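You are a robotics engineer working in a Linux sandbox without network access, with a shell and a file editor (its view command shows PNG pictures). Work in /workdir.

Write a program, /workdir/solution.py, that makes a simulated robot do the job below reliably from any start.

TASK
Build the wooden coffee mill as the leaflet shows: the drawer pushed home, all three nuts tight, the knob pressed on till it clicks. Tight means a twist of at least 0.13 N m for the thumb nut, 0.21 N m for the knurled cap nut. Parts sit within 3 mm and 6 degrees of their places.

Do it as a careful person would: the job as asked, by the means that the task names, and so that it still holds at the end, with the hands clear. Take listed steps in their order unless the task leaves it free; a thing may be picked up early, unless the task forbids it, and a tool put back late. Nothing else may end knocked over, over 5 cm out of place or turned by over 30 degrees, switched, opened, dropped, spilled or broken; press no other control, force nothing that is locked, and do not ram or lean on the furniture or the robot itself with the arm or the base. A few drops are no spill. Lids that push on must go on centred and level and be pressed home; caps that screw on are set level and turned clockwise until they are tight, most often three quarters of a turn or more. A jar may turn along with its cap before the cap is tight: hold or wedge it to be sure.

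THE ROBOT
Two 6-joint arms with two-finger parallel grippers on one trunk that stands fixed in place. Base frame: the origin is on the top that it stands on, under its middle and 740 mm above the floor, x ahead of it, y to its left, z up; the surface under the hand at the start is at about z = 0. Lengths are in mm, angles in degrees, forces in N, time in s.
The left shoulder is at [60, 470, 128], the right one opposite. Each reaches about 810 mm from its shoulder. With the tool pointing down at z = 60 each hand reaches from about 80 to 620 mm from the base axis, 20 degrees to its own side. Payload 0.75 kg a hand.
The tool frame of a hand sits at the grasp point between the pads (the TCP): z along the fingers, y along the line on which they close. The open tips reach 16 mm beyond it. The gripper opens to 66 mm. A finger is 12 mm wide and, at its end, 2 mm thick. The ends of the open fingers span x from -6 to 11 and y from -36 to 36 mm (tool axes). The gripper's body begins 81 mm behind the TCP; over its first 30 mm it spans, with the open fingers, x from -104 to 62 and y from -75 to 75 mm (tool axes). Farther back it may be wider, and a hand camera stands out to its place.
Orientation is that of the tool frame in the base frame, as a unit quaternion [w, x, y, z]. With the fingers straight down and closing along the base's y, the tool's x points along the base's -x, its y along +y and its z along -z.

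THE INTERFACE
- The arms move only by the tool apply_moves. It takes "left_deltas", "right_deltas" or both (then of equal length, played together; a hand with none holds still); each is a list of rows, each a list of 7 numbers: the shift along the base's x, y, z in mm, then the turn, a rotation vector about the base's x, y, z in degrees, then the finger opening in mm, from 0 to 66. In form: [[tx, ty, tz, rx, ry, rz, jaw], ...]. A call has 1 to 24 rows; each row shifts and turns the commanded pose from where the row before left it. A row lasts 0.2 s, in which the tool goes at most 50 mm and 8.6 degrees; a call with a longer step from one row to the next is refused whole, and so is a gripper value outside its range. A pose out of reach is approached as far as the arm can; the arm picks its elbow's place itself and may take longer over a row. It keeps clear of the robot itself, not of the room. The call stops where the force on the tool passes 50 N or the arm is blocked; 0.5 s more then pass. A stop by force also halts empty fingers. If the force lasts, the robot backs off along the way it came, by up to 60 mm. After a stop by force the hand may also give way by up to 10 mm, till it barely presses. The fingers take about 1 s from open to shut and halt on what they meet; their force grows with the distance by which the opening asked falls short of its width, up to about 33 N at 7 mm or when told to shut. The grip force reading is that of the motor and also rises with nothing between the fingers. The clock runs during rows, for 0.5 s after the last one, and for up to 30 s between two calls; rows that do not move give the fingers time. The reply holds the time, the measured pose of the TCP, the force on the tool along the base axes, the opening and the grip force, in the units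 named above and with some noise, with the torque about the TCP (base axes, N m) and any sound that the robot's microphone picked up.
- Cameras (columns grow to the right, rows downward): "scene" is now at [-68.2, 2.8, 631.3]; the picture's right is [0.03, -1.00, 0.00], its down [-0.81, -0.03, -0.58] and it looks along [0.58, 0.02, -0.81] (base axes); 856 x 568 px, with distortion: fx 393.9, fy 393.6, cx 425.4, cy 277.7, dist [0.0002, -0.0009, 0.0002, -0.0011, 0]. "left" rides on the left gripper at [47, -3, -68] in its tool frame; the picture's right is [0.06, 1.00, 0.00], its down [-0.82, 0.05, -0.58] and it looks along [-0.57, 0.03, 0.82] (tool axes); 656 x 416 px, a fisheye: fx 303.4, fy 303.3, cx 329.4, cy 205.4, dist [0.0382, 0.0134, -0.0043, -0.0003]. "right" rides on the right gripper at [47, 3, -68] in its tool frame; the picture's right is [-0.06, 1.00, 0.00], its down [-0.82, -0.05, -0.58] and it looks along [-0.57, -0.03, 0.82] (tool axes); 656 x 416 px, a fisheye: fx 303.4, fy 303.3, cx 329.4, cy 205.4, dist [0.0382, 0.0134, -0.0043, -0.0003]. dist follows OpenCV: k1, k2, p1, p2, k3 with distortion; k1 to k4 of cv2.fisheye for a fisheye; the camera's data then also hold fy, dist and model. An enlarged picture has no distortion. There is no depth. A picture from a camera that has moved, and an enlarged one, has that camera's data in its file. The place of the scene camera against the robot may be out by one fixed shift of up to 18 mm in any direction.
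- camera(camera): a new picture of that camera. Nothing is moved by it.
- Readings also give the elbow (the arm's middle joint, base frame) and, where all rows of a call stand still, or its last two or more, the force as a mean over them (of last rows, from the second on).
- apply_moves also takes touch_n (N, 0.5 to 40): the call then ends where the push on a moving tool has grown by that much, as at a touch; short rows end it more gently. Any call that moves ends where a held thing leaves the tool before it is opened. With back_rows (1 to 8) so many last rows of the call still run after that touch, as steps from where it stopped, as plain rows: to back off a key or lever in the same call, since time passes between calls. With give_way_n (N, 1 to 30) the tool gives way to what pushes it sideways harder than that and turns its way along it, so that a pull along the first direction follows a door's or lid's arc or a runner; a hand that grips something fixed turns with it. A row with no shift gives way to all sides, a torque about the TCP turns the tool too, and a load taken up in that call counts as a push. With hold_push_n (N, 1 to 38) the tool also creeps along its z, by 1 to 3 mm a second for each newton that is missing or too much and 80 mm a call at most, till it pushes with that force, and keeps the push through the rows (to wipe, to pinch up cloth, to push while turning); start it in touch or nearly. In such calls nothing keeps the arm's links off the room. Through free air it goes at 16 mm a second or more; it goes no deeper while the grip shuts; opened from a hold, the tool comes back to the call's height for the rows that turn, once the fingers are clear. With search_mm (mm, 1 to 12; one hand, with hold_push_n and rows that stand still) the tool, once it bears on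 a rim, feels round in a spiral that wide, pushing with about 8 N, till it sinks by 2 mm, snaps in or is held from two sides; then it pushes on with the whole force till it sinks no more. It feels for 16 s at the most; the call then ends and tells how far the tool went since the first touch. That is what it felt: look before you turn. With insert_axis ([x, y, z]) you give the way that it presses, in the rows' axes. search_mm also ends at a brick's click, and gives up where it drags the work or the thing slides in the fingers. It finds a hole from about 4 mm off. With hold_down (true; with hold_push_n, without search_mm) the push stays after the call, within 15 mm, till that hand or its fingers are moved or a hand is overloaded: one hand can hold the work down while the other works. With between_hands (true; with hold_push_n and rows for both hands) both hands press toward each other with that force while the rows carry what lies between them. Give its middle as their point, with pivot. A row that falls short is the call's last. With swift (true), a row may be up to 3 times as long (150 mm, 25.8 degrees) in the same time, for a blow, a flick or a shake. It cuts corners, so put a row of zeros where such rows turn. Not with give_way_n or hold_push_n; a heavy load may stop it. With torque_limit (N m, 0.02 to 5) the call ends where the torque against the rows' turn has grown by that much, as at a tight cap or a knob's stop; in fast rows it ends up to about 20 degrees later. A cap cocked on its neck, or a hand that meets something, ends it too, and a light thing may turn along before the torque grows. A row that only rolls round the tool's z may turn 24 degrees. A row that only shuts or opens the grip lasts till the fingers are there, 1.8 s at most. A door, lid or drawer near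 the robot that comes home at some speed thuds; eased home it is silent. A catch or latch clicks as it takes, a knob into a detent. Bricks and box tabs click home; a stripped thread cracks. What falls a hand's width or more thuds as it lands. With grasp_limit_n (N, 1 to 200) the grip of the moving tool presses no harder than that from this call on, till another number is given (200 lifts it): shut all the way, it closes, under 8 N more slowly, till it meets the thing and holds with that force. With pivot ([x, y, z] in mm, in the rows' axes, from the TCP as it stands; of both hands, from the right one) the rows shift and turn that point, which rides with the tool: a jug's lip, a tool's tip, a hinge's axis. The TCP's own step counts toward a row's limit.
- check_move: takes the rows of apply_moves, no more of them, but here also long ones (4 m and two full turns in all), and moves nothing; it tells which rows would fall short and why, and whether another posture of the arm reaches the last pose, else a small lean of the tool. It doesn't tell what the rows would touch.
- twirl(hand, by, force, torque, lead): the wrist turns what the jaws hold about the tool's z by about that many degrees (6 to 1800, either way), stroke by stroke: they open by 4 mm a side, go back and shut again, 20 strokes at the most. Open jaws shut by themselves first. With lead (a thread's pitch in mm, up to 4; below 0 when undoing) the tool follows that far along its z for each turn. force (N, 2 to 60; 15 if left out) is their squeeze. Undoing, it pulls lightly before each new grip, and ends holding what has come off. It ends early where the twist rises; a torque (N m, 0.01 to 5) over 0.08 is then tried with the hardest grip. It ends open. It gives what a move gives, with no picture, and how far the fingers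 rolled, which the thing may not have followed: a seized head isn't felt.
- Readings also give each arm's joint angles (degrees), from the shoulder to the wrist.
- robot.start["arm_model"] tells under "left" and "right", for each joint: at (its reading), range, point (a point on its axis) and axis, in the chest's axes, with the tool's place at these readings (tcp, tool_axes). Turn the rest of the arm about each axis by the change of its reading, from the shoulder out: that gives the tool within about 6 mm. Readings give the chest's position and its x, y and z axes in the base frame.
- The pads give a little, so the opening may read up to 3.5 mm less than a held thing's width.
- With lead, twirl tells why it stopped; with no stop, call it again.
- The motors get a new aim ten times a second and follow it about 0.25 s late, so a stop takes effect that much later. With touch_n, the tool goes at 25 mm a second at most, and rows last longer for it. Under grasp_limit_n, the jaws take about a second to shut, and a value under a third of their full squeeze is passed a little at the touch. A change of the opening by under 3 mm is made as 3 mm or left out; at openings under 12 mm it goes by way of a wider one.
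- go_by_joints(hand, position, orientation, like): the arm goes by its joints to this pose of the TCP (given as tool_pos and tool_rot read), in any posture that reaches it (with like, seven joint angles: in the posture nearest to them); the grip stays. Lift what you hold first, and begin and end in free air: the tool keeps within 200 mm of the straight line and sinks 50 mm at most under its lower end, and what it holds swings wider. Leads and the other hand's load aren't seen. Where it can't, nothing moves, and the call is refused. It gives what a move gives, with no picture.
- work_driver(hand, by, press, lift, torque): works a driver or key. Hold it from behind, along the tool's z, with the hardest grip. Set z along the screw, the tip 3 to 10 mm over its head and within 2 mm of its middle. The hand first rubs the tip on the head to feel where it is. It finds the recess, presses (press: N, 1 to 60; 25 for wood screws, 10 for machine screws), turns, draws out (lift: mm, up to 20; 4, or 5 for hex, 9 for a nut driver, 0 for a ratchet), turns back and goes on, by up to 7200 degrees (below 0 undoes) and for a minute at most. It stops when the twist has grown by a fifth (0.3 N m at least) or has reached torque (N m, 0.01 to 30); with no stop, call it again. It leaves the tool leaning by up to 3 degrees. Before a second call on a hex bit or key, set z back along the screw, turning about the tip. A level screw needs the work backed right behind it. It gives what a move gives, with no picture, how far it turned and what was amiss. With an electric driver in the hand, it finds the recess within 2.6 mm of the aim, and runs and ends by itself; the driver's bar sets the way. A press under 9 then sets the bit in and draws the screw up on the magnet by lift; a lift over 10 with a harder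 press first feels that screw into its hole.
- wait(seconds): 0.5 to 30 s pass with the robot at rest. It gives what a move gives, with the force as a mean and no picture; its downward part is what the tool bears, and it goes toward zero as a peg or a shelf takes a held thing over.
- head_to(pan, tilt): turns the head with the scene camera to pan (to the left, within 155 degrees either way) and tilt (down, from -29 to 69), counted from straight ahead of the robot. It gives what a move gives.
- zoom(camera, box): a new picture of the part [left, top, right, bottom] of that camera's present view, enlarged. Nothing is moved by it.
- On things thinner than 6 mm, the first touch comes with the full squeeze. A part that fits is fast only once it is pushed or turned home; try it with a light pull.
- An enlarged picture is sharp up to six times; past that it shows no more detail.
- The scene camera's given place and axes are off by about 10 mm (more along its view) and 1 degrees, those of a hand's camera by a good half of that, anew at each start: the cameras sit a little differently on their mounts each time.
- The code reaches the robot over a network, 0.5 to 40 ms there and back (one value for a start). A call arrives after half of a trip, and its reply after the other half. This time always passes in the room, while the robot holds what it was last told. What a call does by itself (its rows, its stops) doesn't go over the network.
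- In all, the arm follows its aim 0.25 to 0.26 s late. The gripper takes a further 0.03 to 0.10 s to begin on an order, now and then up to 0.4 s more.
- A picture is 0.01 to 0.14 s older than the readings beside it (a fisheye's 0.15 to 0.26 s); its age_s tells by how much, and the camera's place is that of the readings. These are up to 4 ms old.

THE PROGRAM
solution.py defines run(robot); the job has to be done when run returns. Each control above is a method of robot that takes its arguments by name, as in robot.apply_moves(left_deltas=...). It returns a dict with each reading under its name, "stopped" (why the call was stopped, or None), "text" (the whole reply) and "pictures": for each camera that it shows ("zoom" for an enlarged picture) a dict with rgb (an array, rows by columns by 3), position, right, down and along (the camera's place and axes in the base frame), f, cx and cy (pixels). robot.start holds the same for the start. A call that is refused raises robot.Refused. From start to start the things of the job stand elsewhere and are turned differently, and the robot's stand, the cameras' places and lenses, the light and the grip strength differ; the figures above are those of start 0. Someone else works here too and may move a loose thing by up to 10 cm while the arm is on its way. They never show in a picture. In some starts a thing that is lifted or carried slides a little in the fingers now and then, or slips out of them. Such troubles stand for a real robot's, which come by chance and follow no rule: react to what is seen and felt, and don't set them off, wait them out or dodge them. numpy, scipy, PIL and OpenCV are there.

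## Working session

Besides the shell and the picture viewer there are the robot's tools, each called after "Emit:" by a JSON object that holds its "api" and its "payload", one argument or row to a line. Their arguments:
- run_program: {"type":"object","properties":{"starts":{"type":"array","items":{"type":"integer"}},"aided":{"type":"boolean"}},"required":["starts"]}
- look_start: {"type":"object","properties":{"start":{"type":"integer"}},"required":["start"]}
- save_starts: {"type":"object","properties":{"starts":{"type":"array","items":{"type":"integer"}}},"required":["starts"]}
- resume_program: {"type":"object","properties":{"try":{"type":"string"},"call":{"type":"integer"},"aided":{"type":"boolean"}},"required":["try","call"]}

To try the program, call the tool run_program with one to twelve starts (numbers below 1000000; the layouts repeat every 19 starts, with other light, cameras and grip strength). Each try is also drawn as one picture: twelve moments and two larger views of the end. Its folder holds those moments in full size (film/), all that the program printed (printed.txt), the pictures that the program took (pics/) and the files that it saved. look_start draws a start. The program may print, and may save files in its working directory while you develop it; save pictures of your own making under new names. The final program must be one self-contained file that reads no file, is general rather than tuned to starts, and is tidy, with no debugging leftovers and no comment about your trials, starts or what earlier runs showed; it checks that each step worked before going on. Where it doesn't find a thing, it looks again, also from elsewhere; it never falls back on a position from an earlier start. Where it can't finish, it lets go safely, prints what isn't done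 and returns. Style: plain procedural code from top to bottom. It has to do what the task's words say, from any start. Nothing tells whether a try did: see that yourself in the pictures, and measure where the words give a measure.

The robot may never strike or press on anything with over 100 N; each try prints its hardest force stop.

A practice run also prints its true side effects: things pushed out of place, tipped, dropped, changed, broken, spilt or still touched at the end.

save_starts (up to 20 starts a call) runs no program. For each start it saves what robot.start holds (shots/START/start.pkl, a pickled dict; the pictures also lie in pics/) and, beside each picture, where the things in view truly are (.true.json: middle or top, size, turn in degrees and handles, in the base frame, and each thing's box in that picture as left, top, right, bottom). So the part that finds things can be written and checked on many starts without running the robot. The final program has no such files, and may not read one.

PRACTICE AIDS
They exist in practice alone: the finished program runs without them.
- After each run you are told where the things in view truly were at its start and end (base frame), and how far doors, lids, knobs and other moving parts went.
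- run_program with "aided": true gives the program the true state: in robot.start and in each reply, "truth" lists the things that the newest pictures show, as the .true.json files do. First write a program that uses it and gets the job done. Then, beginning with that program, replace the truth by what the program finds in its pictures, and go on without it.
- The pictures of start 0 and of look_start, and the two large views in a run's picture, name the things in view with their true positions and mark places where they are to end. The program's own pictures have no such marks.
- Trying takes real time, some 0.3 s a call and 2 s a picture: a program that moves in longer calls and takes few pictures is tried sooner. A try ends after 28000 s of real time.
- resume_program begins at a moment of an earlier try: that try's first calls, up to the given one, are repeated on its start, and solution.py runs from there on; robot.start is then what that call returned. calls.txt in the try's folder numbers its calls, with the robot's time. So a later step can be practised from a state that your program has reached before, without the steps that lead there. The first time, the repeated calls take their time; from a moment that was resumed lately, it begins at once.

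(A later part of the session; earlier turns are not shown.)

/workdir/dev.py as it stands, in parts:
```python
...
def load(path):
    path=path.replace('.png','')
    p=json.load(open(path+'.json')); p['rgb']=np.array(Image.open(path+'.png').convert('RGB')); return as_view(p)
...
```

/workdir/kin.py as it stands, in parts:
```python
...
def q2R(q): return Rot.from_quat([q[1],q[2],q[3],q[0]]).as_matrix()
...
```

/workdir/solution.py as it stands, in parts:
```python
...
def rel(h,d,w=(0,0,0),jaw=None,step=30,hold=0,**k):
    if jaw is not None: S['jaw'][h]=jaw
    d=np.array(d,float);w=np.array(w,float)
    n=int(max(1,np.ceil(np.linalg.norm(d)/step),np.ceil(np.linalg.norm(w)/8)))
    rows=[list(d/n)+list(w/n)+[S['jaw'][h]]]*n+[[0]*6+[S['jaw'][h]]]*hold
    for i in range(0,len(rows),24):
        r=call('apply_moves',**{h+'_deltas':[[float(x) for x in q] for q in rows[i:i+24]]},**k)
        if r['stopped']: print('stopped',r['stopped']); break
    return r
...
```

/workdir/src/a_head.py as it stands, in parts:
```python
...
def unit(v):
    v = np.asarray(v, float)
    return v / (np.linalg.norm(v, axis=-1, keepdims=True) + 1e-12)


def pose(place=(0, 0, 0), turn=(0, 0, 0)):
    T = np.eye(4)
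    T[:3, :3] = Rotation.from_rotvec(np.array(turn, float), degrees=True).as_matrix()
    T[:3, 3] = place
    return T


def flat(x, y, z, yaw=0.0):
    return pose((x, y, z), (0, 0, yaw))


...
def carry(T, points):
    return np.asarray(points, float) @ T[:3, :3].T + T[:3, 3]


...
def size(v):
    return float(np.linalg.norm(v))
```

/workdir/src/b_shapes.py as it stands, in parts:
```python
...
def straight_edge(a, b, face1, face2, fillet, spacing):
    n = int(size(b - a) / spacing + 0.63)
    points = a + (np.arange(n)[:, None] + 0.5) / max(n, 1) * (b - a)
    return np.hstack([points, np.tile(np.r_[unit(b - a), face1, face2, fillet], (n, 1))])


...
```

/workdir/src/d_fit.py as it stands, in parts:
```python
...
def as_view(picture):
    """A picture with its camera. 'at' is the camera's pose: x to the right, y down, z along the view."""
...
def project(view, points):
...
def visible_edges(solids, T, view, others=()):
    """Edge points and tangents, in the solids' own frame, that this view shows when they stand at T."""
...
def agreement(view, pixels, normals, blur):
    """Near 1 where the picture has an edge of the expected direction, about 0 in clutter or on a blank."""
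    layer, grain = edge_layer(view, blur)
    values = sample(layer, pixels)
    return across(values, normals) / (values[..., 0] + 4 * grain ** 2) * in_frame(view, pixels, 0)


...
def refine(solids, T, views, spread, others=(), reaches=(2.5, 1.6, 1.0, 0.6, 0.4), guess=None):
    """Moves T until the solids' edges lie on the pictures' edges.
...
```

View /workdir/m.png

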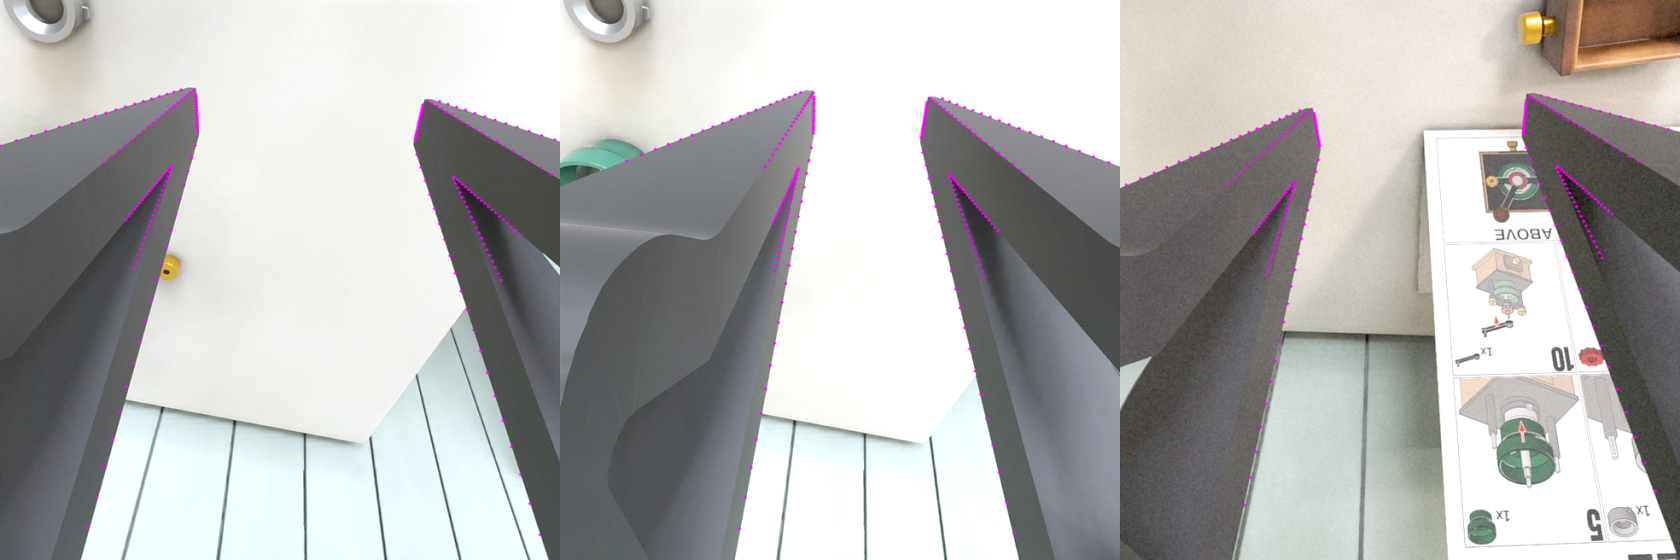

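```bash
cd /workdir && cat > g7.py <<'E'
from dev import *
from kin import q2R
p=dict(xa= 4.948, sa= 0.14, sb= 0.421, t= 1.723, k= 0.347, sk= 0.142, cx= -2.246, cz= -0.64, c1= 0.137, c2= 0.283, y0= -0.107, ky= 0.104); g=type('P',(),p)
def pt(x,y,z): return np.array([x,y+g.y0+g.ky*(16-z),z])
A=pt(g.xa,0,16);B=pt(-g.xa,0,16);C=pt(g.cx,0,g.cz);A2=pt(g.xa,g.t,16)
SEG=np.array([(A,B),(A,pt(g.xa+40*g.sa,0,-24)),(B,pt(-g.xa-60*g.sb,0,-44)),(A2,pt(g.xa+40*g.sk,g.t+40*g.k,-24)),(C,pt(g.cx+20*g.c1,0,g.cz-20)),(C,pt(g.cx-20*g.c2,0,g.cz-20))])
def fingers(gapv,SEG):
    e=[straight_edge(*((s+[0,gapv/2,0])*[1,side,1]),X,-X,0,.7) for s in SEG for side in(-1,1)]
    return [dict(at=np.eye(4),edges=np.vstack(e),low=np.zeros(3)+999,high=np.zeros(3)+1000,mask=(np.zeros((1,1),bool),np.zeros(2)))]
out=[]
for s in range(19):
    st=pickle.load(open(f'shots/{s}/start.pkl','rb'))
    for h in ('left','right'):
        T=pose(st[h+'_tool_pos']);T[:3,:3]=q2R(st[h+'_tool_rot']); v=as_view(st['pictures'][h]); v['at']=inv(T)@v['at']
        F=fingers(st[h+'_finger_gap'],SEG); T0=pose((6,0,2),(0,-3,0)); P,Tn=visible_edges(F,T0,v); P,Tn=P[::4],Tn[::4]
        G=np.stack(np.meshgrid(*[np.arange(-15,15.1,1.5)]*3),-1).reshape(-1,1,3)
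        px=project(v,carry(T0,P)+G); al=unit(project(v,carry(T0,P+.1*Tn)+G)-px); nm=np.stack([-al[...,1],al[...,0]],-1)
        sc=agreement(v,px,nm,2.8).mean(1)
        r=[refine(F,pose(G[i,0])@T0,[v],(20,20,20,3,3,3),reaches=(3,2,1.3,.8,.6)) for i in np.argsort(-sc)[:4]]
        T,q,info=max(r,key=lambda x:x[1]); out.append(gap(np.eye(4),T)); print(s,h[0],out[-1],round(q,2),np.sqrt(np.diag(np.linalg.inv(info))))
out=np.array(out); print(out.mean(0),out.std(0)); print(out[::2].mean(0),out[1::2].mean(0))
m=out.mean(0); print(carry(pose((m[0],0,m[2]),(0,m[4],0)),SEG).round(2).tolist())
E
python3 g7.py; python3 - <<'E'
import pickle,numpy as np
st=pickle.load(open('/workdir/shots/1/start.pkl','rb'))
print(st['arm_model']['left']); print(st['arm_model']['right']['point']); print(st['left_tool_pos'],st['left_tool_rot'],st['left_joint angles'],{k:v for k,v in st['pictures']['left'].items() if k!='rgb'},list(st))
E
```

```text
0 l [ 6.7  -3.08  1.57 -0.   -2.89  0.71] 0.65 [0.07 0.09 0.2  0.18 0.17 0.14]
0 r [ 1.64  4.95  3.27 -0.1  -2.22 -0.2 ] 0.59 [0.08 0.1  0.23 0.2  0.21 0.18]
1 l [ 7.01  5.68 -2.27  0.3  -2.81 -0.55] 0.64 [0.07 0.08 0.19 0.18 0.17 0.13]
1 r [ 3.45  5.32  1.38  0.21 -2.94 -0.6 ] 0.49 [0.09 0.1  0.23 0.2  0.21 0.17]
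2 l [ 10.79   0.64 -14.72  -0.48  -2.96   0.03] 0.66 [0.05 0.08 0.15 0.18 0.15 0.13]
2 r [ 3.19 -1.99  1.33 -0.03 -2.84  0.11] 0.61 [0.08 0.1  0.22 0.19 0.19 0.16]
3 l [12.03  1.28 -7.28 -0.18 -2.44  0.08] 0.6 [0.06 0.08 0.17 0.16 0.15 0.12]
3 r [ 6.82  3.62  0.07  0.12 -2.47  0.12] 0.62 [0.07 0.09 0.2  0.18 0.18 0.14]
4 l [ 2.51 -2.56  4.52  0.86 -2.1  -0.41] 0.6 [0.08 0.09 0.22 0.2  0.2  0.16]
4 r [ 0.67  2.85  2.38  0.48 -3.28  0.34] 0.58 [0.09 0.1  0.23 0.2  0.2  0.17]
5 l [14.03  2.87 -2.38  0.18 -2.61  0.17] 0.59 [0.06 0.07 0.19 0.17 0.16 0.1 ]
5 r [ 4.16 -0.73 -6.92  0.29 -2.42 -0.25] 0.56 [0.08 0.09 0.19 0.19 0.19 0.16]
6 l [-0.55 -0.14  8.27  0.57 -2.29 -0.45] 0.6 [0.09 0.1  0.24 0.2  0.21 0.18]
6 r [ 8.31 -3.68 -9.55  0.36 -2.35  0.24] 0.61 [0.06 0.08 0.18 0.18 0.16 0.14]
7 l [ 4.03 -1.8  -1.79  0.19 -2.73  0.36] 0.58 [0.07 0.09 0.2  0.18 0.18 0.15]
7 r [ 3.07  1.66  2.22  0.39 -2.33 -0.16] 0.64 [0.08 0.09 0.21 0.19 0.19 0.16]
8 l [12.4   4.07  8.02  0.56 -2.59  0.04] 0.61 [0.07 0.08 0.22 0.2  0.19 0.13]
8 r [12.01  6.22 -1.67  0.23 -2.94  0.08] 0.56 [0.07 0.09 0.2  0.2  0.18 0.13]
9 l [ 5.67  1.04 -2.65  0.61 -2.36  0.25] 0.56 [0.07 0.09 0.2  0.2  0.18 0.15]
9 r [-3.08 -3.75 13.65  0.47 -2.57 -0.76] 0.51 [0.11 0.12 0.3  0.23 0.24 0.21]
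10 l [ 1.45 -3.83  0.45 -0.17 -3.21  0.3 ] 0.57 [0.08 0.09 0.21 0.19 0.2  0.17]
10 r [-1.48  4.65  2.83  0.68 -3.24 -0.21] 0.62 [0.09 0.1  0.22 0.19 0.2  0.18]
11 l [-2.15  0.47  4.01  0.17 -3.05  0.48] 0.55 [0.09 0.11 0.24 0.21 0.21 0.2 ]
11 r [ 3.52 -2.75  2.72  0.71 -2.95 -0.05] 0.54 [0.09 0.1  0.23 0.19 0.2  0.16]
12 l [ 1.69 -9.42 -0.46 -0.29 -2.75  0.94] 0.6 [0.08 0.09 0.21 0.19 0.19 0.17]
12 r [-4.93  0.21  6.26  0.92 -2.51 -0.17] 0.63 [0.09 0.1  0.23 0.21 0.22 0.2 ]
13 l [-0.57  5.38  3.95  0.19 -2.42  0.09] 0.55 [0.09 0.1  0.24 0.2  0.21 0.19]
13 r [ 6.17  3.18 -9.35 -0.65 -3.02  0.04] 0.54 [0.07 0.09 0.19 0.19 0.17 0.15]
14 l [-1.75  1.16  4.67  0.22 -2.45  0.59] 0.61 [0.09 0.1  0.23 0.2  0.21 0.18]
14 r [ 4.92 -0.49  0.9  -0.04 -1.95  0.04] 0.59 [0.08 0.09 0.21 0.19 0.19 0.15]
15 l [ 3.37 -8.41  7.34  0.6  -1.87  0.5 ] 0.57 [0.08 0.09 0.24 0.2  0.2  0.16]
15 r [ 2.97  7.85 -9.23 -1.03 -3.12 -0.05] 0.52 [0.08 0.1  0.19 0.2  0.19 0.18]
16 l [ 1.58  5.82  1.95  0.06 -3.41 -0.82] 0.63 [0.09 0.09 0.23 0.19 0.19 0.16]
16 r [ 2.37 -5.71  1.22  0.41 -2.52 -0.82] 0.6 [0.09 0.1  0.24 0.2  0.2  0.17]
17 l [ 0.28  5.73  1.74  0.18 -2.32 -0.02] 0.55 [0.09 0.1  0.22 0.2  0.2  0.18]
17 r [-3.18 -4.13 -2.67 -0.05 -2.22 -0.26] 0.5 [0.1  0.11 0.24 0.24 0.23 0.22]
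18 l [-2.3  -2.12  5.66  0.3  -2.97  0.28] 0.56 [0.09 0.11 0.24 0.21 0.22 0.2 ]
18 r [ 4.3   1.11 -2.6  -0.24 -2.38  0.01] 0.64 [0.07 0.09 0.19 0.18 0.18 0.15]
[ 3.45  0.56  0.44  0.18 -2.64  0.  ] [4.61 4.11 5.58 0.4  0.38 0.4 ]
[ 4.01  0.15  1.08  0.2  -2.64  0.13] [ 2.89  0.97 -0.2   0.17 -2.65 -0.13]
[[[7.65, -0.11, 16.65], [-2.23, -0.11, 16.2]], [[7.65, -0.11, 16.65], [15.09, 4.05, -23.04]], [[-2.23, -0.11, 16.2], [-24.7, 6.13, -44.9]], [[7.65, 1.62, 16.65], [15.17, 19.66, -23.04]], [[1.24, 1.62, -0.3], [4.9, 3.7, -20.15]], [[1.24, 1.62, -0.3], [-3.49, 3.7, -20.54]]]
{'at': [51.79, 17.1, 0.0, 58.83, 0.07, 105.03, 51.48], 'range': [[-175.0, 175.0], [-104.0, 70.0], [0.0, 0.0], [2.0, 178.0], [-175.0, 175.0], [-105.0, 126.0], [-175.0, 175.0]], 'point': [[60.0, 470.0, -48.0], [60.0, 470.0, 0.0], [60.0, 470.0, 0.0], [149.8, 356.0, 269.3], [269.8, 203.5, 317.9], [329.8, 127.3, 342.2], [328.6, 128.6, 237.5]], 'axis': [[0.0, 0.0, -1.0], [0.7857, 0.6186, 0.0], [0.0, 0.0, 0.0], [0.7857, 0.6186, 0.0], [-0.6001, 0.7621, -0.2431], [0.7859, 0.6184, -0.0012], [0.0114, -0.0125, 0.9999]], 'slides': [False, False, False, False, False, False, False], 'tcp': [327.6, 129.8, 142.5], 'tool_axes': [[-0.9999, 0.0048, 0.0106], [0.0049, 0.9999, 0.0124], [-0.0106, 0.0125, -0.9999]]}
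[[60.0, -470.0, -48.0], [60.0, -470.0, 0.0], [60.0, -470.0, 0.0], [148.4, -357.0, 270.1], [270.4, -200.9, 297.7], [331.4, -122.9, 311.5], [330.2, -124.4, 206.7]]
[327.7, 130.0, 270.5] [-0.005, 0.003, 1.0, 0.006] [51.8, 17.1, 0.0, 58.8, 0.1, 105.0, 51.5] {'position': array([282.3, 126.7, 338.7]), 'right': array([-0.0559,  0.9984,  0.0129]), 'down': array([0.823 , 0.0388, 0.5667]), 'along': array([ 0.5653,  0.0424, -0.8237]), 'f': 303.4, 'cx': 329.4, 'cy': 205.4, 'fy': 303.3, 'dist': array([ 0.0382,  0.0134, -0.0043, -0.0003]), 'model': 'fisheye', 'age_s': 0.178} ['stopped', 'text', 'clock', 'left_tool_pos', 'left_tool_rot', 'left_ft_force', 'left_ft_torque', 'left_finger_gap', 'left_grip_force', 'left_joint angles', 'left_elbow', 'right_tool_pos', 'right_tool_rot', 'right_ft_force', 'right_ft_torque', 'right_finger_gap', 'right_grip_force', 'right_joint angles', 'right_elbow', 'chest position', 'chest axes', 'head pan, tilt', 'pictures', 'arm_model']
```

```bash
cd /workdir
cat > src/e_arm.py <<'E'
# ---------------------------------------------------------------- the arms
# Joint angles: the arm's bearing, the upper arm's lean, the elbow's bend, forearm roll, wrist bend, wrist roll.

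HANDS = ('left', 'right')
LOWEST, HIGHEST = np.array([-170, -60, 14, -100, 14, -168]), np.array([170, 76, 158, 100, 122, 168])
FRICTION = np.array([0.3, 0.9, 0.55, 0.3, 0.3, 0.3])  # how far a joint's aim can move before the joint does
state = {}


def ask(control, **arguments):
    reply = getattr(state['robot'], control)(**arguments)
    if 'left_tool_pos' in reply:
        state['reading'] = reply
    return reply


def reading(hand, name):
    return state['reading'][f'{hand}_{name}']


def learn_arms(start):
    state.update(shoulder={}, offsets={}, jaw={})
    for hand in HANDS:
        model = start['arm_model'][hand]
        shoulder, elbow, wrist, tool = np.array([model['point'][i] for i in (1, 3, 5)] + [model['tcp']])
        state['links'] = size(elbow - shoulder), size(wrist - elbow), size(tool - wrist)
        state['shoulder'][hand] = shoulder + start['chest position']
        state['offsets'][hand] = np.zeros(9)  # of the six joints, and of the shoulder's place
        state['jaw'][hand] = 66.0


def euler(axes, angles):
    angles = np.stack(angles, -1)
    matrices = Rotation.from_euler(axes, angles.reshape(-1, len(axes)), degrees=True).as_matrix()
    return matrices.reshape(angles.shape[:-1] + (3, 3))


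def arm_pose(hand, angles, offsets=np.zeros(9)):
    """The tool's pose at these joint readings."""
    q = np.moveaxis(angles + offsets[:6], -1, 0)
    upper, fore = euler('ZY', (q[0], q[1])), euler('ZY', (q[0], q[1] + q[2]))
    T = np.zeros(upper.shape[:-2] + (4, 4)) + np.eye(4)
    T[..., :3, :3] = fore @ euler('ZYZ', q[3:])
    links = sum(length * link[..., :3, 2] for length, link in zip(state['links'], (upper, fore, T)))
    T[..., :3, 3] = state['shoulder'][hand] + offsets[6:] + links
    return T


def arm_angles(hand, T, offsets=np.zeros(9)):
    """The joint readings at which the tool has this pose."""
    upper, fore, last = state['links']
    x, y, z = np.moveaxis(T[..., :3, 3] - last * T[..., :3, 2] - state['shoulder'][hand] - offsets[6:], -1, 0)
    bend = np.arccos(np.clip((x * x + y * y + z * z - upper ** 2 - fore ** 2) / (2 * upper * fore), -1, 1))
    lean = np.arctan2(np.hypot(x, y), z) - np.arctan2(fore * np.sin(bend), upper + fore * np.cos(bend))
    q = np.degrees([np.arctan2(y, x), lean, bend])
    W = euler('ZY', (q[0], q[1] + q[2])).swapaxes(-1, -2) @ T[..., :3, :3]
    wrist = [np.arctan2(W[..., 1, 2], W[..., 0, 2]), np.arccos(np.clip(W[..., 2, 2], -1, 1)),
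             np.arctan2(W[..., 2, 1], -W[..., 2, 0])]
    return np.moveaxis(np.concatenate([q, np.degrees(wrist)]), 0, -1) - offsets[:6]


def angles_now(hand):
    T = pose(reading(hand, 'tool_pos'))
    T[:3, :3] = Rotation.from_quat(np.roll(reading(hand, 'tool_rot'), -1)).as_matrix()
    return arm_angles(hand, T)


def angles_for(hand, T):
    return arm_angles(hand, T, state['offsets'][hand])


def tool_at(hand, angles):
    return arm_pose(hand, angles, state['offsets'][hand])


def tool_now(hand):
    return tool_at(hand, angles_now(hand))


def within_reach(angles):
    return ((angles > LOWEST) & (angles < HIGHEST)).all(-1)


def pointing(place, yaw=0.0, pitch=0.0):
    """The fingers down, the camera looking toward yaw; pitch swings the fingers that way too."""
    return flat(*place, yaw) @ pose(turn=(0, 180 - pitch, 0))


def rows_through(hand, way, step=40.0):
    """Rows that take the arm from the first of these joint angles through the others."""
    rows = []
    for a, b in zip(way, way[1:]):
        poses = arm_pose(hand, np.linspace(a, b, 7))
        moves = np.array([gap(A, B) for A, B in zip(poses, poses[1:])])
        longest = max(np.linalg.norm(moves[:, :3], axis=1).max() / step, np.linalg.norm(moves[:, 3:], axis=1).max() / 8)
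        poses = arm_pose(hand, np.linspace(a, b, int(6 * longest) + 2))
        rows += [gap(A, B) for A, B in zip(poses, poses[1:])]
    return rows


def play(hand, rows, **options):
    for first in range(0, len(rows), 24):
        deltas = [[*map(float, row), float(state['jaw'][hand])] for row in rows[first:first + 24]]
        reply = ask('apply_moves', **{hand + '_deltas': deltas}, **options)
        if reply['stopped']:
            break
    return reply
E
cat > build.sh <<'E'
#!/bin/bash
# build.sh [extra files] : library + experiment -> solution.py
cd /workdir
python3 - "$@" <<'P'
import sys,glob
fs=[f for f in sorted(glob.glob('src/*.py'))]
open('solution.py','w').write('\n\n\n'.join(open(f).read().strip('\n') for f in fs+sys.argv[1:])+'\n')
P
python3 -c "import ast;ast.parse(open('/workdir/solution.py').read())" && wc -l solution.py
E
chmod +x build.sh
cat > exp/e5.py <<'E'
import pickle,time
np.set_printoptions(precision=2,suppress=True,linewidth=200)
def run(robot):
    state.update(robot=robot,reading=robot.start); learn_arms(robot.start)
    hand='right'; rng=np.random.default_rng(0); out=[]
    print(angles_now(hand),reading(hand,'joint angles'))
    variants={'none':[], 'a':[(1.5*(1-i/18)*(-1)**i) for i in range(18)], 'b':[(2.5*(1-i/18)*(-1)**i) for i in range(18)],
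      'c':[x for i in range(9) for x in [1.4*(1-i/11)*(-1)**i]*2],'d':[x for i in range(9) for x in [2*(1-i/10)*(-1)**i]*2],'e':[(4*(1-i/18)*(-1)**i) for i in range(18)]}
    for trial in range(4):
      for name,pat in variants.items():
        T=pointing(np.array([260,-60,200])+rng.uniform(-25,25,3),50+rng.uniform(-15,15)); goal=angles_for(hand,T); line=[]
        for it in range(4):
            q=angles_now(hand); t=time.time()
            play(hand,rows_through(hand,[q,goal]+[goal+FRICTION*k for k in pat]+[goal,goal]))
            e=angles_now(hand)-goal; out.append((name,it,e,gap(T,tool_now(hand))))
            print(name,it,e,gap(T,tool_now(hand)),round(time.time()-t,1),reading(hand,'ft_force'))
    pickle.dump(out,open('log.pkl','wb'))
E
./build.sh exp/e5.py
```

```text
482 solution.py
```

Emit:
{"api": "run_program", "payload": {
  "starts": [3],
  "aided": true
}}

```text
start 3: the program ran to its end; ended at 476 s after 128 calls; force stops 0; side effects: none; picture: runs/006_start3/film.png
truly, at the start (base frame, mm): mill case middle [258.0, 25.0, 74.0], turned -90.0 degrees; burr shaft middle [417.0, 13.0, 52.0], turned 77.0 degrees; ring burr middle [237.0, 299.0, 5.0], turned -114.0 degrees; mill hopper middle [137.0, 293.0, 21.0], turned 180.0 degrees; bearing bridge middle [79.0, 187.0, 1.0], turned 23.0 degrees; nylon collar middle [334.0, -123.0, 2.0], turned -49.0 degrees; notched wheel middle [107.0, 61.0, 0.0], turned 146.0 degrees; mill crank middle [257.0, -133.0, 8.0], turned 82.0 degrees; mill drawer middle [71.0, -280.0, 16.0], turned -117.0 degrees; thumb nut middle [335.0, 352.0, 2.0], turned -8.0 degrees; thumb nut middle [448.0, 93.0, 2.0], turned 152.0 degrees; knurled cap nut middle [81.0, -39.0, 5.0], turned -59.0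 degrees; crank knob middle [121.0, -104.0, 10.0], turned 164.0 degrees; shaft block middle [346.0, 171.0, 4.0], turned -80.0 degrees
truly, at the end (base frame, mm): mill case middle [258.0, 25.0, 74.0], turned -90.0 degrees; burr shaft middle [417.0, 13.0, 52.0], turned 77.0 degrees; ring burr middle [237.0, 299.0, 5.0], turned -114.0 degrees; mill hopper middle [137.0, 293.0, 21.0], turned 180.0 degrees; bearing bridge middle [79.0, 187.0, 1.0], turned 23.0 degrees; nylon collar middle [334.0, -123.0, 2.0], turned -49.0 degrees; notched wheel middle [107.0, 61.0, 0.0], turned 146.0 degrees; mill crank middle [257.0, -133.0, 8.0], turned 82.0 degrees; mill drawer middle [71.0, -280.0, 16.0], turned -117.0 degrees; thumb nut middle [335.0, 352.0, 2.0], turned -8.0 degrees; thumb nut middle [448.0, 93.0, 2.0], turned 152.0 degrees; knurled cap nut middle [81.0, -39.0, 5.0], turned -59.0 degrees; crank knob middle [121.0, -104.0, 10.0], turned 164.0 degrees; shaft block middle [346.0, 171.0, 4.0], turned -80.0 degrees; leaflet middle [596.0, 80.0, 128.0], turned -83.0 degrees
.32  0.08  0.12] 5.3 [-1.0, -2.7, 0.4]
none 0 [ 0.1  -0.37  0.71 -0.15 -0.51 -0.06] [-0.62 -0.73 -0.59  0.09 -0.21  0.14] 0.9 [-6.4, -13.5, -6.4]
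none 1 [ 0.08 -0.01 -0.01 -0.15 -0.16  0.18] [ 0.08  0.57  0.11  0.09 -0.21 -0.11] 0.7 [-5.9, -12.5, -6.3]
none 2 [ 0.08 -0.01 -0.01 -0.15 -0.16  0.18] [ 0.08  0.57  0.11  0.09 -0.21 -0.11] 0.7 [-2.2, -4.8, -1.4]
none 3 [ 0.06  0.15 -0.23 -0.1   0.47  0.16] [-0.42 -0.63 -0.09 -0.41  0.07 -0.11] 0.7 [-4.9, -11.2, -5.0]
a 0 [-0.12  0.5  -0.44  0.06  0.19  0.02] [ 1.29  0.85 -1.95 -0.2   0.16 -0.13] 3.0 [-4.0, -8.4, -6.1]
a 1 [-0.04  0.44  0.55  0.09 -0.17 -0.26] [-0.01 -0.15 -6.55 -0.7   0.44  0.23] 3.0 [-1.0, -0.6, -4.0]
a 2 [ 0.13  0.   -0.04 -0.06 -0.22  0.14] [-0.41  1.15  0.15  0.2  -0.16 -0.03] 3.0 [2.0, 4.3, -0.4]
a 3 [-0.09 -0.05 -0.26  0.06  0.56 -0.31] [-0.11 -1.45  1.75 -0.2   0.16  0.23] 3.4 [-2.8, -3.5, -6.0]
b 0 [-0.24 -0.67  0.41  0.33 -0.5   0.04] [ 0.51 -0.77  3.23  0.82 -0.06 -0.26] 4.0 [-0.4, -1.0, -1.4]
b 1 [-0.03  0.24  0.11 -0.07 -0.03 -0.12] [ 0.41 -0.17 -2.47 -0.31  0.09  0.09] 3.8 [0.4, -0.1, -2.1]
b 2 [ 0.06  0.13 -0.59  0.19  0.33  0.08] [-0.59  1.33  2.03  0.2   0.11 -0.01] 4.2 [-0.8, -0.9, -2.4]
b 3 [-0.12 -0.14 -0.11 -0.13  0.06 -0.22] [ 1.21 -0.67  1.73  0.11 -0.2   0.09] 3.8 [1.0, 3.1, 0.6]
c 0 [ 0.12  0.43 -0.36  0.13  0.11  0.32] [-0.73  1.78 -1.66 -0.12  0.2  -0.19] 3.1 [2.2, 5.3, 1.5]
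c 1 [ 0.02 -0.35  0.29  0.06  0.16  0.05] [-1.13 -1.62  1.34 -0.06  0.1  -0.03] 3.0 [-0.9, -2.2, -2.1]
c 2 [-0.08 -0.15  0.18  0.03 -0.19 -0.3 ] [ 0.47 -0.32  0.24  0.16 -0.04  0.22] 3.0 [-1.0, -1.4, -1.0]
c 3 [ 0.18  0.26 -0.64 -0.1   0.45  0.21] [-0.73  1.18  1.24 -0.1  -0.06 -0.03] 3.5 [-2.3, -5.3, -2.3]
d 0 [ 0.03  0.06  0.46 -0.03 -0.36 -0.04] [-0.15  0.05 -2.87 -0.16  0.04  0.07] 3.2 [1.2, 3.4, 1.2]
d 1 [-0.12  0.24 -0.05  0.23 -0.07 -0.07] [ 0.45  0.65 -1.67 -0.02  0.26 -0.03] 3.2 [1.4, 3.2, 0.4]
d 2 [ 0.03  0.18 -0.69 -0.16  0.48 -0.06] [ 0.55  0.45  2.13 -0.04 -0.16  0.07] 3.4 [-2.7, -4.6, -5.5]
d 3 [ 0.01  0.04 -0.    0.09 -0.1   0.15] [-0.25  0.55 -0.27  0.1   0.06 -0.12] 3.4 [2.5, 6.0, 2.1]
e 0 [ 0.01 -0.08  0.   -0.09  0.15 -0.04] [-0.04 -0.68  0.64 -0.1  -0.06  0.04] 6.0 [1.3, 2.0, 1.1]
e 1 [-0.08  0.21 -0.2   0.   -0.01 -0.12] [ 0.96  0.62 -0.66 -0.    0.    0.04] 5.4 [0.6, 0.4, -1.4]
e 2 [ 0.11 -0.15 -0.57  0.01  0.14  0.23] [-0.54  1.12  4.14  0.53 -0.21 -0.12] 5.6 [-1.6, -3.6, -2.3]
e 3 [-0.05  0.01  0.47 -0.12 -0.26  0.16] [ 0.56 -0.68 -2.56 -0.26 -0.02 -0.22] 6.0 [2.7, 5.4, 2.1]
```

```bash
cd /workdir && python3 - <<'E'
import pickle,numpy as np
np.set_printoptions(precision=2,suppress=True,linewidth=200)
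o=pickle.load(open('runs/006_start3/log.pkl','rb'))
for name in ('none','a','b','c','d','e'):
    for its in ((0,),(1,2,3)):
        E=np.array([x[2] for x in o if x[0]==name and x[1] in its]);G=np.array([x[3] for x in o if x[0]==name and x[1] in its])
        print(name,its,np.sqrt((E**2).mean(0)),np.sqrt((G**2).mean(0))[:3])
for x in o:
    if x[0]=='none': print(x[1],x[2],x[3][:3])
E
cat exp/e3.py | head -40; head -30 runs/006_start3/calls.txt | cut -c1-200
```

```text
none (0,) [0.06 0.64 0.59 0.28 0.28 0.14] [1.1  1.56 5.84]
none (1, 2, 3) [0.05 0.09 0.19 0.15 0.19 0.22] [0.6  0.52 0.78]
a (0,) [0.15 0.8  0.28 0.33 0.11 0.16] [1.02 1.67 5.37]
a (1, 2, 3) [0.06 0.27 0.35 0.08 0.34 0.18] [0.77 1.04 3.  ]
b (0,) [0.21 0.5  0.49 0.45 0.34 0.16] [0.61 1.09 4.16]
b (1, 2, 3) [0.07 0.21 0.25 0.12 0.17 0.15] [0.7  0.7  1.64]
c (0,) [0.1  0.31 0.56 0.25 0.3  0.18] [0.94 1.26 1.74]
c (1, 2, 3) [0.15 0.2  0.41 0.13 0.24 0.2 ] [0.94 0.93 2.17]
d (0,) [0.1  0.28 0.3  0.13 0.22 0.19] [0.73 1.04 2.25]
d (1, 2, 3) [0.11 0.22 0.35 0.12 0.3  0.12] [0.95 0.91 1.91]
e (0,) [0.09 0.23 0.17 0.08 0.16 0.16] [0.29 0.87 2.6 ]
e (1, 2, 3) [0.16 0.52 0.58 0.08 0.25 0.23] [1.26 1.71 2.4 ]
0 [-0.07 -0.11  0.73 -0.41 -0.22 -0.07] [ 0.75 -2.79 -2.95]
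1 [-0.01 -0.05  0.03 -0.24 -0.06 -0.14] [ 0.85 -0.39  0.25]
2 [-0.02  0.09 -0.18  0.08  0.17  0.42] [-0.05  0.21  0.25]
3 [ 0.02  0.08 -0.17  0.08  0.17  0.24] [-0.35  0.31  0.25]
0 [ 0.03 -0.43  0.48  0.26 -0.06 -0.04] [-1.87 -1.18  0.94]
1 [-0.06 -0.13  0.24  0.22  0.02 -0.2 ] [-0.67 -0.78 -0.26]
2 [-0.06 -0.07  0.18 -0.16 -0.15 -0.17] [ 0.83 -0.58 -0.36]
3 [-0.04  0.07 -0.19 -0.18 -0.17  0.19] [1.43 0.72 0.44]
0 [ 0.03  1.15  0.39 -0.22  0.01 -0.26] [  0.6    0.17 -11.25]
1 [-0.04  0.08 -0.21  0.16  0.12  0.21] [-0.1   0.37  0.45]
2 [ 0.    0.06 -0.24  0.08  0.09  0.25] [-0.1   0.57  0.75]
3 [-0.01 -0.12 -0.29  0.08  0.16 -0.13] [-0.1   0.17  2.45]
0 [ 0.1  -0.37  0.71 -0.15 -0.51 -0.06] [-0.62 -0.73 -0.59]
1 [ 0.08 -0.01 -0.01 -0.15 -0.16  0.18] [0.08 0.57 0.11]
2 [ 0.08 -0.01 -0.01 -0.15 -0.16  0.18] [0.08 0.57 0.11]
3 [ 0.06  0.15 -0.23 -0.1   0.47  0.16] [-0.42 -0.63 -0.09]
def run(robot):
    init(robot)
    T={t['name']:t['centre'] for t in robot.start['truth']}
    h='right'
    goto(h,[230,-60,230],down(60))
    a=Arm(robot.start,h); q0=np.array(S['r'][h+'_joint angles'])[JI]; qc=q0.copy()
    seq=[0.4]*8+[-0.4]*16+[0.4]*16+[-0.2]*20+[0.2]*12+[-2,0,0,2,0,0,-1,1,-1,1,0,0]
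    for s in seq:
        p0,R0,_=a.fk(qc); qc=qc+s*np.array([1,1,1,1,-1,1]); p1,R1,_=a.fk(qc)
        r=rel(h,p1-p0,Rot.from_matrix(R1@R0.T).as_rotvec(degrees=True),step=50)
        qm=np.array(r[h+'_joint angles'])[JI]
        print(s,((qm-q0)*[1,1,1,1,-1,1]).round(1),((qc-qm)*[1,1,1,1,-1,1]).round(1),r[h+'_ft_force'])
    goto('right',[300,-400,250],down(0)); goto('left',[300,420,250],down(0))
    S['scene']=call('camera',camera='scene')['pictures']['scene']
    scenezoom(T['mill case'],80); scenezoom([240,80,30],70);scenezoom(T['mill hopper'],70);scenezoom(T['mill drawer'],70);scenezoom(T['mill crank'],70);scenezoom(T['bearing bridge'],70)
    C=T['mill case']
    lookfrom('right',C,114,260,30,110); zoomat('right',[382,-129,145],20)
    lookfrom('right',[362,-84,90],60,230,45,100,safe=220); zoomat('right',[362,-84,85],40)
    lookfrom('right',T['mill drawer'],-18,200,30,70)
    lookfrom('right',T['mill drawer'],60,180,35,70)
    lookfrom('right',T['mill crank'],167,170,35,60); zoomat('right',[167,-267,5],15);zoomat('right',[185,-189,12],15)
    lookfrom('right',T['mill crank'],167,140,80,60); zoomat('right',[167,-267,5],15)
    lookfrom('right',[436,-199,9],60,170,35,20)
    goto('right',[300,-400,250],down(0))
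    lookfrom('left',T['burr shaft'],-50,170,25,65);zoomat('left',[281,112,95],22);zoomat('left',[281,112,12],22)
    lookfrom('left',T['mill hopper'],-30,210,25,50)
    lookfrom('left',T['bearing bridge'],17,150,50,70,pitch=0)
    lookfrom('left',T['ring burr'],-90,170,35,30)
    lookfrom('left',T['crank knob'],-24,160,35,25)
    save()
1 3.5 s apply_moves
2 4.7 s apply_moves
3 5.8 s apply_moves
4 6.9 s apply_moves
5 12.0 s apply_moves
6 16.7 s apply_moves
7 21.5 s apply_moves
8 26.2 s apply_moves
9 31.5 s apply_moves
10 32.8 s apply_moves
11 38.1 s apply_moves
12 39.0 s apply_moves
13 44.4 s apply_moves
14 45.3 s apply_moves
15 50.6 s apply_moves
16 51.5 s apply_moves
17 56.5 s apply_moves
18 61.2 s apply_moves
19 65.9 s apply_moves
20 70.6 s apply_moves
21 75.5 s apply_moves
22 80.5 s apply_moves
23 85.4 s apply_moves
24 90.3 s apply_moves
25 95.6 s apply_moves
26 98.0 s apply_moves
27 103.3 s apply_moves
28 105.4 s apply_moves
29 110.7 s apply_moves
30 112.8 s apply_moves
```

```bash
cd /workdir && head -88 runs/004_start0/printed.txt | cut -c1-110 | awk 'NR<=45 || NR>=61'
```

```text
0.4 [ 0.4 -0.1  0.3  0.   0.2 -0.1] [0.  0.5 0.1 0.4 0.2 0.5] [4.9, 11.4, 5.2]
0.4 [ 0.6 -0.1  0.8  0.6  0.8  0.1] [0.2 0.9 0.  0.2 0.  0.7] [-0.5, -1.1, -0.5]
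0.4 [ 1.  -0.1  0.8  0.9  1.   0.6] [0.2 1.3 0.4 0.3 0.2 0.6] [0.3, 1.2, 4.9]
0.4 [1.3 0.2 1.4 1.4 1.6 1. ] [0.3 1.4 0.2 0.2 0.  0.6] [1.3, 1.9, 5.3]
0.4 [1.8 0.8 1.4 1.8 1.6 1.6] [0.2 1.2 0.6 0.2 0.4 0.4] [0.1, -1.1, 2.2]
0.4 [2.2 0.9 2.  2.2 2.2 1.9] [0.2 1.5 0.4 0.2 0.2 0.5] [0.4, 2.0, 5.4]
0.4 [2.7 1.4 2.4 2.5 2.4 2.4] [0.1 1.4 0.4 0.3 0.4 0.4] [0.6, 1.5, 4.2]
0.4 [3.1 1.5 3.2 3.1 3.2 2.8] [0.1 1.7 0.  0.1 0.  0.4] [0.5, 0.9, 4.4]
-0.4 [3.  1.5 3.3 2.9 2.9 2.7] [-0.2  1.3 -0.5 -0.1 -0.1  0.1] [-2.4, -6.5, -3.4]
-0.4 [2.7 1.5 2.8 2.4 2.3 2.5] [-0.3  0.9 -0.4  0.   0.1 -0.1] [-3.1, -7.2, -4.1]
-0.4 [2.3 1.5 2.4 2.  1.9 2. ] [-0.3  0.5 -0.4  0.   0.1  0. ] [-2.3, -4.3, -5.0]
-0.4 [1.7 1.5 2.1 1.9 1.6 1.5] [-0.1  0.1 -0.5 -0.3  0.   0.1] [0.4, -1.0, -5.6]
-0.4 [1.2 1.3 1.6 1.5 1.1 1. ] [ 0.  -0.1 -0.4 -0.3  0.1  0.2] [2.0, 5.2, -2.6]
-0.4 [0.8 1.  1.1 1.2 0.7 0.6] [ 0.  -0.2 -0.3 -0.4  0.1  0.2] [-0.3, 1.9, -5.9]
-0.4 [0.7 0.5 0.8 0.5 0.5 0.3] [-0.3 -0.1 -0.4 -0.1 -0.1  0.1] [1.6, 3.7, -3.7]
-0.4 [ 0.1  0.4  0.1  0.2 -0.  -0.3] [-0.1 -0.4 -0.1 -0.2 -0.   0.3] [0.3, 1.0, -6.1]
-0.4 [-0.4  0.3 -0.9 -0.2 -1.  -0.9] [-0.  -0.7  0.5 -0.2  0.6  0.5] [0.3, 1.0, -6.1]
-0.4 [-0.9  0.  -1.6 -0.4 -1.5 -1.4] [ 0.1 -0.8  0.8 -0.4  0.7  0.6] [0.0, 1.4, -6.3]
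-0.4 [-1.1 -0.5 -1.7 -1.  -1.5 -1.7] [-0.1 -0.7  0.5 -0.2  0.3  0.5] [0.4, 1.5, -5.4]
-0.4 [-1.7 -1.2 -2.  -1.3 -2.  -2.1] [ 0.1 -0.4  0.4 -0.3  0.4  0.5] [2.4, 5.1, -1.4]
-0.4 [-1.9 -1.4 -2.5 -1.8 -2.6 -2.5] [-0.1 -0.6  0.5 -0.2  0.6  0.5] [-0.2, 0.9, -5.7]
-0.4 [-2.5 -1.7 -3.  -1.9 -2.9 -3.1] [ 0.1 -0.7  0.6 -0.5  0.5  0.7] [-0.6, 0.8, -6.0]
-0.4 [-2.8 -2.3 -3.3 -2.4 -3.3 -3.5] [-0.  -0.5  0.5 -0.4  0.5  0.7] [1.4, 4.0, -2.1]
-0.4 [-3.2 -2.3 -4.3 -2.8 -4.1 -3.6] [-0.  -0.9  1.1 -0.4  0.9  0.4] [-0.7, 0.4, -6.8]
0.4 [-3.1 -2.4 -4.2 -2.7 -3.6 -3.6] [ 0.3 -0.4  1.4 -0.1  0.8  0.8] [6.2, 13.0, 6.5]
0.4 [-2.7 -2.4 -3.7 -2.5 -3.  -3.2] [0.3 0.  1.3 0.1 0.6 0.8] [5.1, 10.6, 5.9]
0.4 [-2.2 -2.4 -3.3 -2.2 -2.8 -2.6] [0.2 0.4 1.3 0.2 0.8 0.6] [2.7, 6.7, 5.5]
0.4 [-1.9 -2.4 -2.7 -1.8 -2.1 -2.2] [0.3 0.8 1.1 0.2 0.5 0.6] [0.5, 0.6, 2.2]
0.4 [-1.5 -2.3 -2.1 -1.2 -1.9 -2.2] [ 0.3  1.1  0.9 -0.   0.7  1. ] [0.1, 0.6, 5.3]
0.4 [-1.1 -2.1 -1.5 -0.7 -1.4 -1.6] [ 0.3  1.3  0.7 -0.1  0.6  0.8] [1.1, 0.9, 4.1]
0.4 [-0.7 -1.4 -1.3 -0.4 -1.  -1.1] [0.3 1.  0.9 0.  0.6 0.7] [1.4, 1.8, 2.9]
0.4 [-0.1 -1.2 -0.7 -0.3 -0.4 -0.5] [0.1 1.2 0.7 0.3 0.4 0.5] [1.6, 1.2, 4.2]
0.4 [ 0.1 -1.1  0.   0.3  0.1 -0.1] [0.3 1.5 0.4 0.1 0.3 0.5] [0.6, 1.5, 4.5]
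0.4 [ 0.7 -0.4  0.2  0.6  0.4  0.4] [0.1 1.2 0.6 0.2 0.4 0.4] [-2.9, -4.4, -0.9]
0.4 [ 0.9 -0.2  0.8  1.1  0.9  0.8] [0.3 1.4 0.4 0.1 0.3 0.4] [0.9, 2.5, 5.3]
0.4 [1.3 0.5 1.1 1.5 1.3 1.3] [0.3 1.1 0.5 0.1 0.3 0.3] [-1.0, -2.9, 0.7]
0.4 [1.7 0.6 1.5 2.  1.6 1.5] [0.3 1.4 0.5 0.  0.4 0.5] [1.6, 1.3, 5.2]
0.4 [2.3 1.1 2.1 2.3 2.1 1.9] [0.1 1.3 0.3 0.1 0.3 0.5] [-1.4, -3.6, 0.2]
0.4 [2.6 1.2 2.7 2.7 2.5 2.3] [0.2 1.6 0.1 0.1 0.3 0.5] [0.1, 1.0, 5.0]
0.4 [3.  1.4 3.3 3.3 3.  2.7] [ 0.2  1.8 -0.1 -0.1  0.2  0.5] [0.8, 1.9, 4.9]
-0.2 [3.  1.4 3.3 3.1 3.1 2.8] [ 0.   1.6 -0.3 -0.1 -0.1  0.2] [-0.4, -4.1, 0.9]
-0.2 [3.  1.4 3.3 3.1 2.7 2.8] [-0.2  1.4 -0.5 -0.3  0.1  0. ] [-4.3, -11.3, -5.8]
-0.2 [2.9 1.4 2.9 2.6 2.4 2.7] [-0.3  1.2 -0.3 -0.   0.2 -0.1] [-5.1, -10.7, -5.6]
-0.2 [2.5 1.4 2.5 2.6 2.  2.3] [-0.1  1.  -0.1 -0.2  0.4  0.1] [-4.2, -11.6, -5.7]
-0.2 [2.4 1.4 2.4 2.3 2.1 2.1] [-0.2  0.8 -0.2 -0.1  0.1  0.1] [0.8, 2.6, 0.7]
0.2 [-0.7 -0.5 -0.9 -0.6 -1.1 -1.2] [ 0.1 -0.1  0.3 -0.   0.5  0.6] [-0.1, -2.2, -5.6]
0.2 [-0.7 -0.5 -0.9 -0.3 -1.1 -1.1] [ 0.3  0.1  0.5 -0.1  0.7  0.7] [2.3, 3.9, 0.4]
0.2 [-0.5 -0.5 -0.8 -0.3 -0.6 -0.9] [0.3 0.3 0.6 0.1 0.4 0.7] [5.3, 11.1, 5.4]
0.2 [-0.3 -0.5 -0.7  0.2 -0.4 -0.6] [ 0.3  0.5  0.7 -0.2  0.4  0.6] [3.0, 6.2, 2.4]
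0.2 [ 0.  -0.4 -0.7  0.1 -0.4 -0.3] [0.2 0.6 0.9 0.1 0.6 0.5] [2.3, 6.9, 4.8]
0.2 [ 0.1 -0.4 -0.3  0.4 -0.1 -0.2] [ 0.3  0.8  0.7 -0.   0.5  0.6] [3.1, 5.7, 5.3]
0.2 [ 0.5 -0.4  0.   0.4  0.3  0.2] [0.1 1.  0.6 0.2 0.3 0.4] [0.5, 0.5, 1.8]
0.2 [ 0.7 -0.3  0.   0.4  0.1  0.5] [0.1 1.1 0.8 0.4 0.7 0.3] [-1.4, -5.3, 0.3]
0.2 [0.8 0.2 0.  0.9 0.1 0.8] [0.2 0.8 1.  0.1 0.9 0.2] [-1.6, -6.6, -2.1]
0.2 [1.  0.2 0.2 0.9 0.5 0.9] [0.2 1.  1.  0.3 0.7 0.3] [1.9, 3.4, 6.1]
0.2 [1.3 0.3 0.7 1.3 0.9 1.2] [0.1 1.1 0.7 0.1 0.5 0.2] [-1.1, -3.0, 1.3]
0.2 [1.4 0.5 0.7 1.5 1.  1.1] [0.2 1.1 0.9 0.1 0.6 0.5] [1.5, 0.7, 5.2]
-2 [-0.5  0.  -0.8 -0.2 -1.2 -0.7] [ 0.1 -0.4  0.4 -0.2  0.8  0.3] [4.0, 7.5, -0.5]
0 [-0.5 -0.3 -0.8 -0.2 -1.1 -0.7] [ 0.1 -0.1  0.4 -0.2  0.7  0.3] [4.1, 11.0, 1.5]
0 [-0.5 -0.3 -0.8 -0.2 -1.1 -0.7] [ 0.1 -0.1  0.4 -0.2  0.7  0.3] [4.2, 10.0, 1.3]
2 [1.7 0.2 0.8 1.2 0.6 1. ] [-0.1  1.4  0.8  0.4  1.   0.6] [0.8, 1.5, 3.5]
0 [1.7 0.2 0.8 1.3 0.7 1. ] [-0.1  1.4  0.8  0.3  0.9  0.6] [0.4, 1.1, 4.8]
0 [1.7 0.2 0.8 1.3 0.7 1. ] [-0.1  1.4  0.8  0.3  0.9  0.6] [0.8, 1.6, 4.6]
-1 [ 0.5  0.2  0.5  0.9 -0.   0.1] [ 0.1  0.4  0.1 -0.3  0.6  0.5] [0.6, 2.2, -0.8]
1 [1.3 0.2 1.2 1.6 0.8 0.9] [ 0.3  1.4  0.4 -0.   0.8  0.7] [1.2, 3.7, 4.7]
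-1 [0.6 0.2 1.1 0.9 0.6 0.1] [ 0.   0.4 -0.5 -0.3  0.   0.5] [-0.8, -1.9, -6.2]
1 [1.6 0.2 1.  1.2 0.8 1.1] [0.  1.4 0.6 0.4 0.8 0.5] [0.4, 0.7, 3.9]
0 [1.6 0.2 1.  1.2 0.8 1.2] [0.  1.4 0.6 0.4 0.8 0.4] [0.9, 0.7, 3.7]
0 [1.6 0.2 1.  1.2 0.8 1.2] [0.  1.4 0.6 0.4 0.8 0.4] [1.5, 0.8, 4.8]
89 scene zoom [362.0, -84.0, 78.0]
90 scene zoom [240, 80, 30]
91 scene zoom [511.0, 220.0, 25.0]
92 scene zoom [504.0, -402.0, 20.0]
```

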